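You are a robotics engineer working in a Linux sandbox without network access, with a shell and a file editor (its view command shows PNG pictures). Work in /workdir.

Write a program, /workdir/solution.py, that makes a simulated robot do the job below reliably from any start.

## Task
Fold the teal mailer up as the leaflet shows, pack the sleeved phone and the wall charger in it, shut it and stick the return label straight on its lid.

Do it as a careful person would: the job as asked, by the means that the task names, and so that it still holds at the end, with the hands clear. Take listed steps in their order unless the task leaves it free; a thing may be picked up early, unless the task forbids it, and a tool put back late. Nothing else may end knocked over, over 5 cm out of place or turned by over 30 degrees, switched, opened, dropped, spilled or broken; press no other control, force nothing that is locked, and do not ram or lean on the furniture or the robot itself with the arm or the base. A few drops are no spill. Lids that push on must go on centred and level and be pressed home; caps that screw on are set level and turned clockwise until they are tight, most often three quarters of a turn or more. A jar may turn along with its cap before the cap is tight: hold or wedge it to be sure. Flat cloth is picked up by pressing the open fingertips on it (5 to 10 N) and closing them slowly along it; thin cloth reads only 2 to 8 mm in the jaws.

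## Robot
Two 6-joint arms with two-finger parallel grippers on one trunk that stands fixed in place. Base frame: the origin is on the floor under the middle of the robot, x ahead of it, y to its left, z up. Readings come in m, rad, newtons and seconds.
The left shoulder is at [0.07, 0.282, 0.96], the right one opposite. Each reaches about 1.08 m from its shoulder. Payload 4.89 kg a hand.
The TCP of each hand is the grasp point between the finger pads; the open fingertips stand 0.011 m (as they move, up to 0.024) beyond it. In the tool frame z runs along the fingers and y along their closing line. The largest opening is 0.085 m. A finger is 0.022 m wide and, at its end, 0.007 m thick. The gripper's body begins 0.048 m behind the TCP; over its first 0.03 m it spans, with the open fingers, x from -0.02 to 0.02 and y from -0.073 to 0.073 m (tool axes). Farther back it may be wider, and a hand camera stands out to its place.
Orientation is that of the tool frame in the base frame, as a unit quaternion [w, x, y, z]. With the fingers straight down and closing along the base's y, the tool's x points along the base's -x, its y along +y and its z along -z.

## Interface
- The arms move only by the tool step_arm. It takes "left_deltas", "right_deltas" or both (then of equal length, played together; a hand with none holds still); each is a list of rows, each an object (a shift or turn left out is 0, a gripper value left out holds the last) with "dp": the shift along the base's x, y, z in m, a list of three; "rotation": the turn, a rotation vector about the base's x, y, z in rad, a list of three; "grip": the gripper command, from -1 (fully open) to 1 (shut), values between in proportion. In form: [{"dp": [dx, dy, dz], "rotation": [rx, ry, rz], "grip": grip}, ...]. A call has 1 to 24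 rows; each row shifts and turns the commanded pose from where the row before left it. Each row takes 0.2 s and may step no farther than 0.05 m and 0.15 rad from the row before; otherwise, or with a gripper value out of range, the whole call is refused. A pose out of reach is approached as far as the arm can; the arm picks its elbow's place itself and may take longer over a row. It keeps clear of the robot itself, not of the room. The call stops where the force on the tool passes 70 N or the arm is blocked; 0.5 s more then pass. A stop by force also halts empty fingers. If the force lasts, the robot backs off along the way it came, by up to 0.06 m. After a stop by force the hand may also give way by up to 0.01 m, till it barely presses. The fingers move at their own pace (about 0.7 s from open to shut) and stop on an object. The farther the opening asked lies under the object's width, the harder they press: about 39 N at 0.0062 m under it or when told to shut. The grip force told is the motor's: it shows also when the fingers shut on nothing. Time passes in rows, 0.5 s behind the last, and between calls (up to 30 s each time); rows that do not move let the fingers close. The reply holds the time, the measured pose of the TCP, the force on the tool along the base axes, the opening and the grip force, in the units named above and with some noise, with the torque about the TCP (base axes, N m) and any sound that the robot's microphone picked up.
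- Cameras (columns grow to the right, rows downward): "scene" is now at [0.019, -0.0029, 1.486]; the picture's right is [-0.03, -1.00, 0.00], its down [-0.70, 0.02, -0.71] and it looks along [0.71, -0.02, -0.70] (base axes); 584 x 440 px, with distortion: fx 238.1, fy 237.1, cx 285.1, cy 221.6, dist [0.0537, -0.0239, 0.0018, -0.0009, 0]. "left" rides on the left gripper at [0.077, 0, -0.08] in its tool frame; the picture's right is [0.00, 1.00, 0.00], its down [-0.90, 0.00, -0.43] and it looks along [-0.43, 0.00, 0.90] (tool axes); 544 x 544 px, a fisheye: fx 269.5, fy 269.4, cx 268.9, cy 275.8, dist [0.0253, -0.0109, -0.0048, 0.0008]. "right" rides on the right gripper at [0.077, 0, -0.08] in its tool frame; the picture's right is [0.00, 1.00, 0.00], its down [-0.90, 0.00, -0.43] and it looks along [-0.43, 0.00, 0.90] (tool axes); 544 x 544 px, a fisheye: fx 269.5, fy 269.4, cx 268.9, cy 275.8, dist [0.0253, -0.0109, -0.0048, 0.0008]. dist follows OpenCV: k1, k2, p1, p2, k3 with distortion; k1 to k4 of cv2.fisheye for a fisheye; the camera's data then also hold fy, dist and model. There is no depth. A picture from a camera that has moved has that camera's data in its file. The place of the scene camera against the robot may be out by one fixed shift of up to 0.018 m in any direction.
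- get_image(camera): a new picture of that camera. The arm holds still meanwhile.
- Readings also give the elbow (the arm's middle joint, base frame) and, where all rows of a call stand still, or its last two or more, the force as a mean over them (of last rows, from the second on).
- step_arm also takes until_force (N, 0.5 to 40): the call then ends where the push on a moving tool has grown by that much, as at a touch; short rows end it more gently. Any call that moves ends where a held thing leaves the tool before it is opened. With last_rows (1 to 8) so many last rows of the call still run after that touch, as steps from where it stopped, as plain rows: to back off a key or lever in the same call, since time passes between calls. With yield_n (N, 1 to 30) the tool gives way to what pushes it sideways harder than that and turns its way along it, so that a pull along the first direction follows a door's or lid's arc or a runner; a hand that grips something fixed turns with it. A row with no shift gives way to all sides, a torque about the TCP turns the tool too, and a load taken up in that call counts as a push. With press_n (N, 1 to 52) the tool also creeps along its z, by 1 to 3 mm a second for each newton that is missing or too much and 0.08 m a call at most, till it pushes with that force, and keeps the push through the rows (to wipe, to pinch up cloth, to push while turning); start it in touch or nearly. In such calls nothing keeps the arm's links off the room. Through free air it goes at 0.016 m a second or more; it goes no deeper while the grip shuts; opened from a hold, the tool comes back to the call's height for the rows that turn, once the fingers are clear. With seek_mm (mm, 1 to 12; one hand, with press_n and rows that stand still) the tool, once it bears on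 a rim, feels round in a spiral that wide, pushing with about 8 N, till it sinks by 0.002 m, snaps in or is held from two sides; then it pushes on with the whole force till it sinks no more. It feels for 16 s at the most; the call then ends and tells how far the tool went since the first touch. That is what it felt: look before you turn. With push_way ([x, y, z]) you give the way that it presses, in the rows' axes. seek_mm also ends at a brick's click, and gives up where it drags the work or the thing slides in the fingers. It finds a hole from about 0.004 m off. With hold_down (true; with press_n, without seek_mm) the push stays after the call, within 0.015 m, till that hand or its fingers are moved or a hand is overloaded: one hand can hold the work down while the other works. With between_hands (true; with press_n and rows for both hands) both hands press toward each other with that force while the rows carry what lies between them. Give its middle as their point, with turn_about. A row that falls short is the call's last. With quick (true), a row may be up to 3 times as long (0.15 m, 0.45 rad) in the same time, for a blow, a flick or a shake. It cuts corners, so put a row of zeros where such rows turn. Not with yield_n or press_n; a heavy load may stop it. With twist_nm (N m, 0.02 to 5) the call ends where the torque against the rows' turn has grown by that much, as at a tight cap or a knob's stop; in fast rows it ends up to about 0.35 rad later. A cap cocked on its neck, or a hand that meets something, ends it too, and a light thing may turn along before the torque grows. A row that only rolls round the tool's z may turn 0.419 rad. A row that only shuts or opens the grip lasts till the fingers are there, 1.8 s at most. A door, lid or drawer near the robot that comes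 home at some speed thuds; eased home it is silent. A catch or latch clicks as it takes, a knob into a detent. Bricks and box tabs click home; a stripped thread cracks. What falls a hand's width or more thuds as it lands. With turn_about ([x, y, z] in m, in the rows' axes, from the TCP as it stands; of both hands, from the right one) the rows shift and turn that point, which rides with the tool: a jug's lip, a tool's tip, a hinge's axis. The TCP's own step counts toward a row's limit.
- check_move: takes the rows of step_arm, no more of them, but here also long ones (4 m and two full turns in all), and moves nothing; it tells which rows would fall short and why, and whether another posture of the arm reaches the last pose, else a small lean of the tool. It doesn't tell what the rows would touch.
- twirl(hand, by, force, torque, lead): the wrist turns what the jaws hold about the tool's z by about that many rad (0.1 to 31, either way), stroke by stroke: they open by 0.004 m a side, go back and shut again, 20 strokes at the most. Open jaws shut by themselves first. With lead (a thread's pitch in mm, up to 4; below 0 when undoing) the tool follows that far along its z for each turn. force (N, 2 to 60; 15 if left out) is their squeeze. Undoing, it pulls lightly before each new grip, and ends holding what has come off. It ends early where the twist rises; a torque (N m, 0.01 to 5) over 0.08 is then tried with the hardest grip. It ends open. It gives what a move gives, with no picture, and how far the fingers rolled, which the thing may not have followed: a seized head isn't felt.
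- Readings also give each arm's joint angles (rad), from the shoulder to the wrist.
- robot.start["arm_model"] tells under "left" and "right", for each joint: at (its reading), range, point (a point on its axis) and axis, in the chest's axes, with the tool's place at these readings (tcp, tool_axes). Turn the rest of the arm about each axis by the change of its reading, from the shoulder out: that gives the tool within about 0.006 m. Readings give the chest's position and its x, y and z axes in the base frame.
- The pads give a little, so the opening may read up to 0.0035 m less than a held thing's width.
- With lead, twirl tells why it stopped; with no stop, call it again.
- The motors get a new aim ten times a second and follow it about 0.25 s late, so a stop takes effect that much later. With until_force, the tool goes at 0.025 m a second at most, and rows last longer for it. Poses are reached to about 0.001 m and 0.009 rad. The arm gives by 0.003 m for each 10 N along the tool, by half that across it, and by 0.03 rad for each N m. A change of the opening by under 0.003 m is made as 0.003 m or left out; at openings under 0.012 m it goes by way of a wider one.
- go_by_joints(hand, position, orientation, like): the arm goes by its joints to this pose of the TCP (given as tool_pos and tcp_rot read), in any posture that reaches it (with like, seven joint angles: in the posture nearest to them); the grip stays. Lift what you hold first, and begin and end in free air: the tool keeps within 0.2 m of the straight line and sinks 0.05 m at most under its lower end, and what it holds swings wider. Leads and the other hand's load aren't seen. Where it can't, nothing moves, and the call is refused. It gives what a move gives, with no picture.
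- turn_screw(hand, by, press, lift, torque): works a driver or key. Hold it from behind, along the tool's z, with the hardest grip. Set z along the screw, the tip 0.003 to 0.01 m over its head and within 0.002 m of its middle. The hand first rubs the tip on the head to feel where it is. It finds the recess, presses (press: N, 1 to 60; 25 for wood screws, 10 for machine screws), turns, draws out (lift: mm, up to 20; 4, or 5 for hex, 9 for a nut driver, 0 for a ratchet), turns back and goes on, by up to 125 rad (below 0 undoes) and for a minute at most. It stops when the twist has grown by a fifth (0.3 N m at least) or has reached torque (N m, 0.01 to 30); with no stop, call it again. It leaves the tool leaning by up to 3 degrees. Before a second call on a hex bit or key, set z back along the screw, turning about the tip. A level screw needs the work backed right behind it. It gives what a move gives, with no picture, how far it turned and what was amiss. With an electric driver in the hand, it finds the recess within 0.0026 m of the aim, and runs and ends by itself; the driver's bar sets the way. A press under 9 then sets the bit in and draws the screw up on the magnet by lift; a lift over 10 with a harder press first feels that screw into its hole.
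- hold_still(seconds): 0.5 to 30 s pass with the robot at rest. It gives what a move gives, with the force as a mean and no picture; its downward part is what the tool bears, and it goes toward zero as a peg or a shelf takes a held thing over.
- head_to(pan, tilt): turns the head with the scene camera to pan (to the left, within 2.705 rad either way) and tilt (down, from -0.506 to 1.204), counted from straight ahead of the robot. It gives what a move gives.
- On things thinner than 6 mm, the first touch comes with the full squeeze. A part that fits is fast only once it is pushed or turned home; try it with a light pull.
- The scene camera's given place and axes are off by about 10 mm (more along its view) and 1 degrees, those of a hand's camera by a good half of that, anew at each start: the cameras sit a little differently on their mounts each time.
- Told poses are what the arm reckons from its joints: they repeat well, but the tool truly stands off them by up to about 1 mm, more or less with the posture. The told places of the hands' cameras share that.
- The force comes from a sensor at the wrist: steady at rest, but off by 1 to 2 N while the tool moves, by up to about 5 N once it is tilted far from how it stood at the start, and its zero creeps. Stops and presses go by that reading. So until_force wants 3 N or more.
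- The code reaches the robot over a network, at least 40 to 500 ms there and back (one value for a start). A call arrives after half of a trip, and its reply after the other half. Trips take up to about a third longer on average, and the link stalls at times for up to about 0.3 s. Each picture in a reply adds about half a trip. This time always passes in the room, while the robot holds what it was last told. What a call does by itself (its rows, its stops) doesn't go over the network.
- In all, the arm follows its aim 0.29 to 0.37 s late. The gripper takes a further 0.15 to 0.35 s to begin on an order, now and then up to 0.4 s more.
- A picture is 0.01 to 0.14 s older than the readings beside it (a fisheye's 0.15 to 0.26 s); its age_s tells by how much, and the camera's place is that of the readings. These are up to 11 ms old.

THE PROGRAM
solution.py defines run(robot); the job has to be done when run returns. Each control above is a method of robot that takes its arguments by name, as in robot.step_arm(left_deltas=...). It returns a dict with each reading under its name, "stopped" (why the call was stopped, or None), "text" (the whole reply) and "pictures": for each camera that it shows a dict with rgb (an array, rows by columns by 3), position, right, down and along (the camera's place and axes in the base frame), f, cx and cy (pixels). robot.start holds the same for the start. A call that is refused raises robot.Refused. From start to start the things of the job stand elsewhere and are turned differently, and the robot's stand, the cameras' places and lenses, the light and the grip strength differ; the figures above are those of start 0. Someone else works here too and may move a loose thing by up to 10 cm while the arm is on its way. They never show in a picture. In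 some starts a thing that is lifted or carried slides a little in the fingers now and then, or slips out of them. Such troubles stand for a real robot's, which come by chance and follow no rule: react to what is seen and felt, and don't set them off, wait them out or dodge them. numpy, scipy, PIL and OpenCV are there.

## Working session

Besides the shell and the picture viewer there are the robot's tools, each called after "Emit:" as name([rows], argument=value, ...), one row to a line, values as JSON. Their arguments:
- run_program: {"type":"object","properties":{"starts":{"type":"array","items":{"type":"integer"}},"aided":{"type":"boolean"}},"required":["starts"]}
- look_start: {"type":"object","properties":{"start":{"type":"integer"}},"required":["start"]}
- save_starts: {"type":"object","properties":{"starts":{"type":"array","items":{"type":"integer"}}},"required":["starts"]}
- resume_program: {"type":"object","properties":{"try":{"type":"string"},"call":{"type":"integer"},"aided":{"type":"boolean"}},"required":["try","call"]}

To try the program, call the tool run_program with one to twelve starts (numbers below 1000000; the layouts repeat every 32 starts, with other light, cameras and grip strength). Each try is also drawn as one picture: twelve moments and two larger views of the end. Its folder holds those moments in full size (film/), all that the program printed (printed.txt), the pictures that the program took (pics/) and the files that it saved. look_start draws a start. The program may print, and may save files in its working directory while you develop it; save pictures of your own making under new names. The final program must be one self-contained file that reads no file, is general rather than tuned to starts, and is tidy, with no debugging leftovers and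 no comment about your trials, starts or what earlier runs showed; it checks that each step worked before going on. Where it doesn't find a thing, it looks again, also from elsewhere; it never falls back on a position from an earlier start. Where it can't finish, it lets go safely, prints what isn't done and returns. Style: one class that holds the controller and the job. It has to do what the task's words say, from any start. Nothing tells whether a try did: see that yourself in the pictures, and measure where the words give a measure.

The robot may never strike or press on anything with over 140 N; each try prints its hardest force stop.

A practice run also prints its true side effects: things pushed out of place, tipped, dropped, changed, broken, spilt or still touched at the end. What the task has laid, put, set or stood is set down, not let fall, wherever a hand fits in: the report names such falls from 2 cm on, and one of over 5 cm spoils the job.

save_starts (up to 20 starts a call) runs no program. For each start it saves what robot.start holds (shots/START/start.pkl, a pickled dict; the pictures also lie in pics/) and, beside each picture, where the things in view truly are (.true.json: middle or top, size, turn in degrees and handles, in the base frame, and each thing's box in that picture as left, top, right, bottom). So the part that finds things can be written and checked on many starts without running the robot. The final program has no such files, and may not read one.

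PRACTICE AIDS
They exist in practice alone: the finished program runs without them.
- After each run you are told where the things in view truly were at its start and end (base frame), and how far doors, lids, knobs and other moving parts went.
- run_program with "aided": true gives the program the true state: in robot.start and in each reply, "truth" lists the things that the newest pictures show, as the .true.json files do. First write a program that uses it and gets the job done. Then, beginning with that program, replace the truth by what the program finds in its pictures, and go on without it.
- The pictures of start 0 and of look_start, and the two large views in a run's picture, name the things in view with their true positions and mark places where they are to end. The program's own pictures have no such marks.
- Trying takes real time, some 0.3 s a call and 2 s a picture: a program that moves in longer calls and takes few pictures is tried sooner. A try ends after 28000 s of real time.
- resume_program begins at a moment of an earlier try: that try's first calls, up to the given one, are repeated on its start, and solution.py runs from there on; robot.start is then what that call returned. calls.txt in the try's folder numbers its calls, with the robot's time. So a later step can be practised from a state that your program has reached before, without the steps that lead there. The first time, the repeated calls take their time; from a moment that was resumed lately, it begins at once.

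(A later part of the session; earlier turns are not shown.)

```bash
cd /workdir
head -50 runs/038_start0/printed.txt | cut -c1-200; ls runs/038_start0/pics | grep png | tr '\n' ' '; tail -4 runs/038_start0/calls.txt
```

```text
173.4 #5 forked: B=88 F=88 lBE=88 rT=93 lFE=89 rW=6 rO=90 rI=86 rFE=89 Lid=1 box(0 0 y0 t0) l(-20 6 6)F(-5 -6 49)w0 r(38 56 180)F(-1 0 0)w5
176.2 #6 flap over: Lid=-45 Tuck=94 box(0 0 y0 t0) l(-20 6 6)F(-5 -5 49)w0 r(38 127 128)F(1 5 9)w7
179.5 #7 flap: Lid=-18 Tuck=40 box(-0 1 y0 t0) l(-20 7 6)F(-2 -4 49)w0 r(38 72 217)F(-1 1 -0)w24
183.7 #11 behind:  box(0 0 y0 t0) l(-20 6 6)F(-3 -4 49)w0 r(117 95 94)F(1 0 1)w0
189.2 #12 wing over: B=84 rW=172 Lid=-29 box(0 0 y0 t0) l(-20 6 6)F(-2 -2 49)w0 r(49 77 101)F(-0 -2 1)w0
192.8 #13 wing: B=88 rW=91 Lid=-11 box(0 0 y0 t0) l(-20 6 6)F(-2 -2 49)w0 r(155 19 133)F(0 -0 0)w0
196.4 #16 resync left [ 1.2 -0.7 13.6]:  box(-1 -2 y0 t0) l(-171 -11 156)F(2 -0 1)w0 r(171 -10 171)F(-0 -0 0)w0
203.2 #19 ready: rW=89 Lid=-10 box(2 7 y4 t0) l(-235 -49 -23)F(2 -1 1)w0 r(21 6 6)F(-1 -3 28)w0
208.0 #20 up: lO=81 lT=7 lI=6 box(2 7 y4 t0) l(-99 -8 105)F(1 -1 1)w0 r(21 6 6)F(-1 -3 28)w0
212.9 #21 over: lBE=90 lFE=90 lO=90 lT=99 lI=10 box(2 7 y4 t0) l(-44 -8 52)F(1 -1 2)w0 r(21 6 6)F(-0 -2 28)w0
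215.3 #22 raised: lBE=88 lFE=89 lI=1 box(2 7 y4 t0) l(-190 -20 131)F(2 -0 0)w0 r(21 6 6)F(-0 -3 28)w0
219.3 #24 raised: lBE=90 lFE=90 lT=54 lI=2 box(0 0 y0 t0) l(-74 -3 67)F(-1 -1 -0)w56 r(19 -2 6)F(-1 -2 28)w0
223.4 #25 half: lT=99 lI=52 box(1 -0 y0 t0) l(-73 -3 17)F(2 -0 2)w33 r(19 -2 6)F(-0 -2 28)w0
225.7 #26 shut: lT=72 lI=108 box(1 -0 y0 t0) l(-84 -4 18)F(6 2 -8)w10 r(19 -2 6)F(0 -3 28)w0
   >> heard: click, click
227.3 #27 clicked: B=89 lT=80 lI=100 box(1 -0 y0 t0) l(-84 -3 16)F(-2 -5 19)w10 r(19 -2 6)F(-0 -1 27)w0
233.6 #29 pressed: lT=94 lI=86 box(1 -0 y0 t0) l(-81 -3 63)F(-0 -3 22)w0 r(19 -2 6)F(-1 -1 27)w0
234.8 #30 locked: lFE=89 box(1 -0 y0 t0) l(-84 -10 100)F(1 0 -1)w0 r(19 -2 6)F(-0 -3 28)w0
240.1 #32 behind:  box(0 0 y0 t0) l(-117 88 100)F(1 0 2)w0 r(18 -2 6)F(-1 -3 28)w0
245.7 #33 wing over: B=87 lBE=89 Lid=-25 lW=172 box(0 1 y0 t0) l(-48 69 103)F(1 -3 -1)w0 r(18 -1 6)F(-1 -2 28)w0
249.2 #34 wing: B=89 Lid=-11 lW=91 box(0 1 y0 t0) l(-155 10 131)F(2 -1 1)w0 r(18 -1 6)F(-0 -2 28)w0
251.2 #37 drawn in: B=90 F=89 lBE=90 Lid=-9 box(0 45 y2 t0) l(-155 10 131)F(2 -0 1)w0 r(21 45 6)F(0 -5 14)w0
grip phone 12.91 (array([0.3, 1. , 0. ]), np.float64(59.0), np.float64(74.10082679903483), np.float64(0.7542059121521607))
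261.6 #42 at phone: lW=90 rBE=90 box(0 0 y0 t0) l(-265 37 14)F(0 1 -0)w81 r(162 -75 170)F(-1 1 1)w0
263.1 #43 gripped:  box(0 0 y0 t0) l(-266 38 8)F(-0 1 -0)w59 r(162 -75 170)F(-1 0 1)w0
264.9 #44 lifted:  box(0 0 y0 t0) phone(-305 54 139 y157 t0) l(-266 37 138)F(0 1 -2)w59 r(162 -75 170)F(-1 0 1)w0
271.8 #46 over the floor: lW=91 box(12 1 y-1 t0) phone(4 -2 35 y0 t14) l(-37 -2 44)F(1 0 -1)w59 r(162 -75 170)F(-0 0 1)w0
272.9 #47 down:  box(12 3 y-1 t0) phone(4 -2 24 y0 t14) l(-37 -2 33)F(0 0 -1)w59 r(162 -75 170)F(-0 0 1)w0
274.3 #48 let go: B=89 Lid=-12 lW=90 rBE=89 box(11 4 y-2 t0) phone(3 -1 11 y1 t0) l(-37 -2 35)F(1 0 -0)w64 r(162 -75 170)F(-0 0 1)w0
276.6 #49 packed: Lid=-11 box(11 4 y-2 t0) l(-137 -37 163)F(1 0 -0)w64 r(162 -75 171)F(-1 0 1)w0
grip charger 13.84 (array([-0.1, -1. ,  0. ]), np.float64(36.0), np.float64(55.053873016831055), np.float64(0.924707372284069))
280.5 #53 at charger:  box(0 0 y0 t0) l(-404 244 9)F(0 0 0)w58 r(154 -73 171)F(-1 0 1)w0
281.9 #54 gripped:  box(0 0 y0 t0) l(-404 244 5)F(0 1 1)w36 r(154 -73 171)F(-1 1 1)w0
283.6 #55 lifted:  box(0 0 y0 t0) charg(-404 243 141 y-13 t0) l(-404 243 136)F(1 0 -1)w36 r(154 -73 171)F(-0 1 1)w0
288.1 #56 over the floor:  box(0 0 y0 t0) charg(1 -1 38 y0 t3) l(1 -1 34)F(1 1 -0)w36 r(154 -73 171)F(0 1 1)w0
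   >> stopped in row 2 (left hand): the force on the tool changed by as much as was asked; the commanded pose now lies on the row's line, as far along as the tool got
289.6 #57 down:  box(0 0 y0 t0) charg(1 -1 33 y0 t3) l(1 -1 28)F(1 1 1)w36 r(154 -73 171)F(0 0 1)w0
291.0 #58 let go:  box(0 0 y0 t0) charg(1 -1 31 y0 t0) l(1 -2 29)F(1 0 0)w41 r(154 -73 171)F(0 1 1)w0
293.4 #59 packed:  box(0 0 y0 t0) l(-100 -36 153)F(1 -0 -0)w41 r(154 -73 171)F(-1 1 1)w0
296.4 #63 behind:  box(0 0 y0 t0) l(-93 6 58)F(0 -3 21)w0 r(-0 99 141)F(1 1 0)w0
300.8 #64 lid down: B=91 Lid=64 box(0 0 y0 t0) l(-93 6 58)F(1 -2 21)w0 r(1 -17 96)F(-0 2 2)w0
303.5 #65 lid free: Lid=34 box(0 0 y0 t0) l(-93 6 58)F(0 -3 22)w0 r(-0 35 184)F(-0 1 0)w0
305.9 #69 astride: rFE=90 Lid=52 Tuck=46 rBE=90 box(0 0 y0 t0) l(-93 6 58)F(0 -2 21)w0 r(-0 -26 116)F(1 1 1)w54
308.3 #70 steered: B=88 rFE=89 Lid=65 Tuck=115 box(0 0 y1 t0) l(-93 6 58)F(1 -1 21)w0 r(-1 -24 92)F(-1 -4 3)w34
309.6 #71 entered: Lid=76 Tuck=114 box(0 1 y1 t0) l(-93 6 58)F(1 -2 21)w0 r(-1 -29 77)F(0 -4 2)w33
315.2 #74 shut: B=91 rFE=90 Lid=92 Tuck=88 rBE=89 box(0 1 y1 t0) l(-93 6 58)F(1 -2 21)w0 r(-0 -48 50)F(0 -0 7)w57
316.9 #75 let go:  box(0 1 y1 t0) l(-93 6 58)F(0 -2 21)w0 r(-1 -48 127)F(-1 0 -0)w56
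320.7 #82 clear:  box(0 1 y1 t0) l(-170 -10 171)F(2 -0 1)w0 r(170 -10 169)F(-0 1 1)w0
326.6 #83 later:  box(0 1 y1 t0) l(-170 -10 171)F(2 -0 1)w0 r(170 -10 169)F(0 1 1)w0
088_scene.png 090_scene.png 096_scene.png 097_right.png 098_scene.png 103_scene.png 104_right.png 106_scene.png 113_scene.png 122_scene.png 127_scene.png 128_right.png 131_scene.png 132_left.png 143_scene.png 144_right.png 145_scene.png 154_scene.png 155_right.png 156_scene.png 160_scene.png 161_right.png 162_scene.png 166_scene.png 167_right.png 170_scene.png 171_left.png 172_right.png 174_scene.png 175_left.png 176_right.png 141 320.8 s get_image
142 320.9 s get_image
143 321.0 s get_image
144 326.6 s hold_still
```

View /workdir/runs/038_start0/film.png

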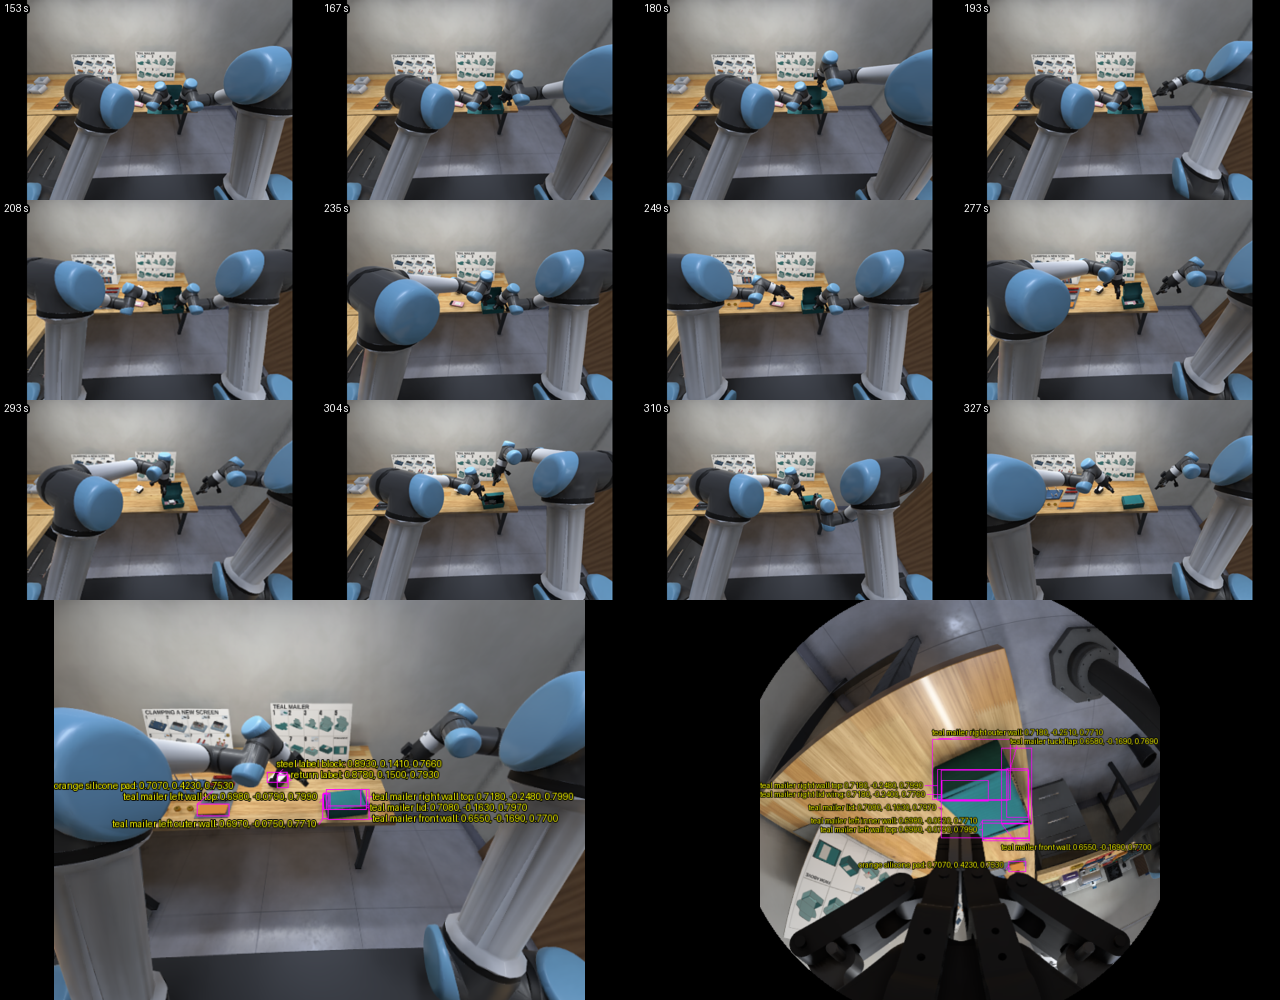

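```bash
cd /workdir; ls; wc -l src/*.py dev/*.py; cat src/a_head.py src/b_card.py src/c_motion.py
```

```text
dev
pics
runs
shots
solution.py
src
start0
v
   87 src/a_head.py
   74 src/b_card.py
  132 src/c_motion.py
   87 src/d_align.py
  327 src/e_fold.py
   60 src/f_pack.py
   61 src/z_dev.py
   31 dev/base0.py
   87 dev/base1.py
    6 dev/build.py
   46 dev/cam.py
   22 dev/clear.py
   18 dev/geo.py
   27 dev/kin.py
   29 dev/layouts.py
   30 dev/lf.py
  201 dev/lsim.py
   13 dev/lt.py
   11 dev/mont.py
   11 dev/q.py
    9 dev/t1.py
    6 dev/t2.py
    9 dev/t3.py
 1384 total
"""Folds the teal mailer, packs the phone and the charger, shuts the lid and labels it.

Lengths are in mm and angles in degrees.  The mailer's frame lies on the table under the
middle of its base: x to the right as seen from its front wall, y toward the lid, z up.
"""
import re
from collections import namedtuple

import cv2
import numpy as np
from scipy.optimize import least_squares
from scipy.spatial.transform import Rotation

HANDS = ('left', 'right')
SIDE = {'left': -1, 'right': 1}
OTHER = {'left': 'right', 'right': 'left'}
X, Y, Z = np.eye(3)
TABLE = 740.0
CARD = 3.0
SHUT = 1.5          # opening at which the two fingers work as one without squeezing

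# A waypoint of the fingertips; a field left at None stays as it was.
Way = namedtuple('Way', 'tip rot gap speed wait', defaults=(None, None, None, None, 0.0))


class Failed(Exception):
    """A step did not work and cannot be made good."""


def cos(a):
    return np.cos(np.radians(a))


def sin(a):
    return np.sin(np.radians(a))


def wrap(a):
    return (a + 180.0) % 360.0 - 180.0


def unit(v):
    v = np.asarray(v, float)
    return v / np.linalg.norm(v)


def turn(axis, angle):
    return Rotation.from_rotvec(unit(axis) * np.radians(angle)).as_matrix()


def angle_between(a, b):
    return np.degrees(Rotation.from_matrix(a @ b.T).magnitude())


def tool(along, camera):
    """Tool axes with the fingers pointing `along` and the camera on the side `camera`."""
    z = unit(along)
    x = unit(np.asarray(camera, float) - z * np.dot(camera, z))
    return np.column_stack([x, np.cross(z, x), z])


def span(a, b, step):
    """Values from just after a to b, at most `step` apart."""
    return np.linspace(a, b, int(np.ceil(abs(b - a) / step - 1e-9)) + 1)[1:]


def overhang(gap):
    """How far the fingertips stand beyond the TCP at this opening."""
    return np.sqrt(57.5 ** 2 - (gap / 2 - 5.5) ** 2) - 33.0


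def posture(hand, tcp, rot):
    """Heading of the arm, the three wrist angles and the stretch (1 = straight) for a pose."""
    side = -SIDE[hand]
    wrist = tcp - 242.0 * rot[:, 2] - [60.0, 420.0 * side, 960.0]
    heading = np.arctan2(wrist[1], wrist[0]) + side * np.arcsin(min(1.0, 134.0 / np.hypot(*wrist[:2])))
    local = turn(Z, -np.degrees(heading)) @ rot @ turn(Y, 180)
    pitch, swing, roll = Rotation.from_matrix(local).as_euler('YXZ', degrees=True)
    ahead = wrist @ [np.cos(heading), np.sin(heading), 0.0] - 100.0 * cos(pitch)
    stretch = np.hypot(ahead, wrist[2] + 100.0 * sin(pitch)) / 817.0
    return np.array([np.degrees(heading), pitch, swing, roll]), stretch


def orientation(angles):
    """The tool axes that go with the angles of `posture`."""
    local = Rotation.from_euler('YXZ', angles[1:], degrees=True).as_matrix()
    return turn(Z, angles[0]) @ local @ turn(Y, 180)


def rectangle(x0, x1, y0, y1):
    return np.array([(x0, y0), (x1, y0), (x1, y1), (x0, y1)], float)


def panels():
    """The panels of the flat blank, parents first: parent, a point and the axis of the crease, outline."""
    out = {'base': (None, None, None, rectangle(-88, 88, -52.5, 52.5)),
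           'front': ('base', (0, -52.5), -X, rectangle(-84.7, 84.7, -110, -52.5)),
           'back': ('base', (0, 52.5), X, rectangle(-84.7, 84.7, 52.5, 111)),
           'lid': ('back', (0, 111), X, rectangle(-77, 77, 111, 212)),
           'flap': ('lid', (0, 212), X, np.array([(-71, 212), (71, 212), (71, 248), (67, 258), (57, 263),
                                                  (-57, 263), (-67, 258), (-71, 248)], float))}
    ear = np.array([(84.7, 55.5), (128, 55.5), (131.5, 59), (131.5, 93), (110, 107), (84.7, 108)])
    wing = np.array([(77, 113), (92, 116), (108, 127), (119, 141), (125, 155), (125, 187), (77, 204)])
    inner = np.array([(153, -49), (209, -46), (209, 46), (153, 49)])
    for hand, s in SIDE.items():
        for name, parent, outline in (('front ear', 'front', ear * [1, -1]), ('back ear', 'back', ear),
                                      ('outer', 'base', rectangle(88, 146.5, -52.5, 52.5)),
                                      ('top', hand + ' outer', rectangle(146.5, 153, -52.5, 52.5)),
                                      ('inner', hand + ' top', inner), ('wing', 'lid', wing)):
            out[f'{hand} {name}'] = (parent, (s * outline[0, 0], 0), -s * Y, outline * [s, 1.0])
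    return out


PANELS = panels()

# A thing on the table: the middle of its top, the heading of its length, and length, width and height.
Thing = namedtuple('Thing', 'top yaw size')


def flat(yaw):
    return turn(Z, yaw)[:2, :2]


def footprint(thing):
    """Points all round the outline of a thing."""
    corners = rectangle(-0.5, 0.5, -0.5, 0.5) * thing.size[:2] @ flat(thing.yaw).T + thing.top[:2]
    return np.vstack([np.linspace(a, b, 6, endpoint=False) for a, b in zip(corners, np.roll(corners, 1, 0))])


def distance_to(outline, points):
    """How far each point lies outside a convex outline; below 0 inside."""
    a, edge = outline, np.roll(outline, -1, 0) - outline
    off = points[:, None] - a
    along = np.clip((off * edge).sum(-1) / (edge * edge).sum(-1), 0, 1)
    distance = np.linalg.norm(off - along[..., None] * edge, axis=-1).min(1)
    side = edge[:, 0] * off[..., 1] - edge[:, 1] * off[..., 0]
    return np.where((side > 0).all(1) | (side < 0).all(1), -distance, distance)


def clearance(pose, points):
    """The room between the flat blank at (x, y, yaw) and the nearest of these points."""
    points = (points - pose[:2]) @ flat(pose[2])
    return min(distance_to(panel[3], points).min() for panel in PANELS.values())


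def distance_to_thing(thing, points):
    """How far the nearest of these points lies from a thing that stands on the table."""
    beside = np.abs((points[:, :2] - thing.top[:2]) @ flat(thing.yaw)) - thing.size[:2] / 2
    out = np.column_stack([beside, points[:, 2] - thing.top[2]])
    return (np.linalg.norm(np.maximum(out, 0), axis=1) + np.minimum(out.max(1), 0)).min()


def hand_points(way):
    """Points on the outside of a hand and its camera."""
    half = way.gap / 2
    outline = [(0, half + 7, 11), (17, half + 14, 12), (34, half + 23, 13), (51, half + 31, 14),
               (70, 48 + half / 2, 14), (88, 61 + half / 4, 14), (40, half, 20), (65, half / 2 + 10, 20)]
    points = [(a * x, b * y, -up) for up, y, x in outline for a in (-1, 0, 1) for b in (-1, 1)]
    points += [(40 * cos(a), 40 * sin(a), -up) for a in range(0, 360, 45) for up in (88, 120, 160)]
    points += [(x, y, -up) for x in (65, 95) for y in (-19, 19) for up in (88, 125)]
    return way.tip + np.array(points) @ way.rot.T


class MailerJob:
    """The controller and the job."""

    def __init__(self, robot):
        self.robot = robot
        self.now = robot.start
        self.aim = {hand: self.measured(hand) for hand in HANDS}
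        self.origin, self.axes = np.zeros(3), np.eye(3)
        self.carrying = None

    # ------------------------------------------------------------------ readings

    def measured(self, hand):
        w, x, y, z = self.now[hand + '_tcp_rot']
        rot = Rotation.from_quat([x, y, z, w]).as_matrix()
        gap = float(np.clip(self.gap(hand), 0.0, 85.0))
        return Way(1000.0 * np.asarray(self.now[hand + '_tool_pos']) + overhang(gap) * rot[:, 2], rot, gap)

    def gap(self, hand):
        return 1000.0 * self.now[hand + '_opening']

    def force(self, hand):
        return np.asarray(self.now[hand + '_contact_force'], float)

    # ------------------------------------------------------------------ the mailer's frame

    def world(self, point):
        return self.origin + self.axes @ np.asarray(point, float)

    def local(self, point):
        return (np.asarray(point, float) - self.origin) @ self.axes

    def at(self, point, rot=None, gap=None, speed=None):
        """A waypoint given in the mailer's frame."""
        return Way(self.world(point), None if rot is None else self.axes @ rot, gap, speed)

    # ------------------------------------------------------------------ motion

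    def sample(self, hand, path, speed):
        """The aim after each row along a path of waypoints."""
        last, out = self.aim[hand], []
        for way in path:
            goal = Way(*(old if new is None else new for old, new in zip(last[:3], way[:3])))
            ends = [w.tip - overhang(w.gap) * w.rot[:, 2] for w in (last, goal)]
            swing = Rotation.from_matrix(goal.rot @ last.rot.T).as_rotvec()
            a, b = posture(hand, ends[0], last.rot)[0], posture(hand, ends[1], goal.rot)[0]
            by_joints = np.abs(b - a).max() > 40.0
            rows = int(np.ceil(np.linalg.norm(goal.tip - last.tip) / (0.2 * (way.speed or speed)) - 1e-6))
            rows = max(rows, int(np.ceil(np.linalg.norm(swing) / 0.145)), int(goal.gap != last.gap))
            while rows:
                part = [last]
                for t in np.arange(1, rows + 1) / rows:
                    rot = orientation(a + t * (b - a)) if by_joints else \
                        Rotation.from_rotvec(t * swing).as_matrix() @ last.rot
                    gap = goal.gap if min(goal.gap, last.gap) < 15.0 else last.gap + t * (goal.gap - last.gap)
                    part.append(Way(last.tip + t * (goal.tip - last.tip), rot, gap))
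                steps = [self.row(p, q) for p, q in zip(part, part[1:])]
                if all(np.linalg.norm(s['dp']) < 0.0495 and np.linalg.norm(s['rotation']) < 0.149 for s in steps):
                    out += part[1:]
                    break
                rows += 1
            out += [goal] * int(round(way.wait / 0.2))
            last = goal
        return out

    @staticmethod
    def row(old, new):
        shift = new.tip - overhang(new.gap) * new.rot[:, 2] - old.tip + overhang(old.gap) * old.rot[:, 2]
        row = dict(dp=(shift / 1000.0).tolist(),
                   rotation=Rotation.from_matrix(new.rot @ old.rot.T).as_rotvec().tolist())
        if new.gap != old.gap:
            row['grip'] = float(np.clip(1.0 - new.gap / 42.5, -1.0, 1.0))
        return row

    def move(self, paths, speed=240.0, touch=None):
        """Takes the hands along their paths together; tells why it stopped early, if it did."""
        aims = {hand: self.sample(hand, paths.get(hand, ()), speed) for hand in HANDS}
        while any(aims.values()):
            count = min(24, max(map(len, aims.values())))
            call = dict(until_force=touch) if touch else {}
            for hand, rows in aims.items():
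                if rows:
                    part = [self.aim[hand]] + (rows + rows[-1:] * count)[:count]
                    call[hand + '_deltas'] = [self.row(p, q) for p, q in zip(part, part[1:])]
                    self.aim[hand] = part[-1]
            self.now = self.robot.step_arm(**call)
            stopped, wanted = self.now['stopped'], dict(self.aim)
            if not stopped and 'out of reach' not in self.now['text']:
                aims = {hand: rows[count:] for hand, rows in aims.items()}
                continue
            for hand in HANDS:
                if stopped or aims[hand]:
                    self.take_measured(hand)
            if self.carrying or 'left the tool' not in str(stopped):
                return stopped or 'out of reach'
            # Card that gives way under the fingers is told as a lost load: go on from that row.
            row = re.search(r'row (\d+)', self.now['text'])
            for hand, rows in aims.items():
                rows = rows[int(row[1]) - 1 if row else count:] or [wanted[hand]]
                aims[hand] = self.sample(hand, rows[:1], 100.0) + rows[1:]
        for hand in paths:
            if np.linalg.norm(self.force(hand)) < 3.0 and np.linalg.norm(self.lag(hand)) > 3.5:
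                self.say('resync %s %s' % (hand, self.lag(hand)))
                self.take_measured(hand)
        return None

    def lag(self, hand):
        """How far the TCP stands short of its aim."""
        tip, rot, gap = self.aim[hand][:3]
        return tip - overhang(gap) * rot[:, 2] - 1000.0 * np.asarray(self.now[hand + '_tool_pos'])

    def take_measured(self, hand):
        """After a stop the robot aims at where it stands; the opening asked is sent anew."""
        tip, rot, gap = self.measured(hand)[:3]
        keep = self.aim[hand].gap
        keep = keep if abs(keep - gap) < 8.0 else gap
        self.aim[hand] = Way(tip + (overhang(keep) - overhang(gap)) * rot[:, 2], rot, keep)

    def go(self, hand, path, speed=240.0, touch=None):
        return self.move({hand: path}, speed, touch)

    def grip(self, hand, gap):
        """Opens or shuts the fingers with the hand at rest, and waits for them."""
        tip, rot, old = self.aim[hand][:3]
        self.now = self.robot.step_arm(**{hand + '_deltas': [dict(grip=float(np.clip(1.0 - gap / 42.5, -1.0, 1.0)))]})
        self.aim[hand] = Way(tip + (overhang(gap) - overhang(old)) * rot[:, 2], rot, gap)
        return self.gap(hand)

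    def rest(self, seconds):
        self.now = self.robot.hold_still(seconds=seconds)
```

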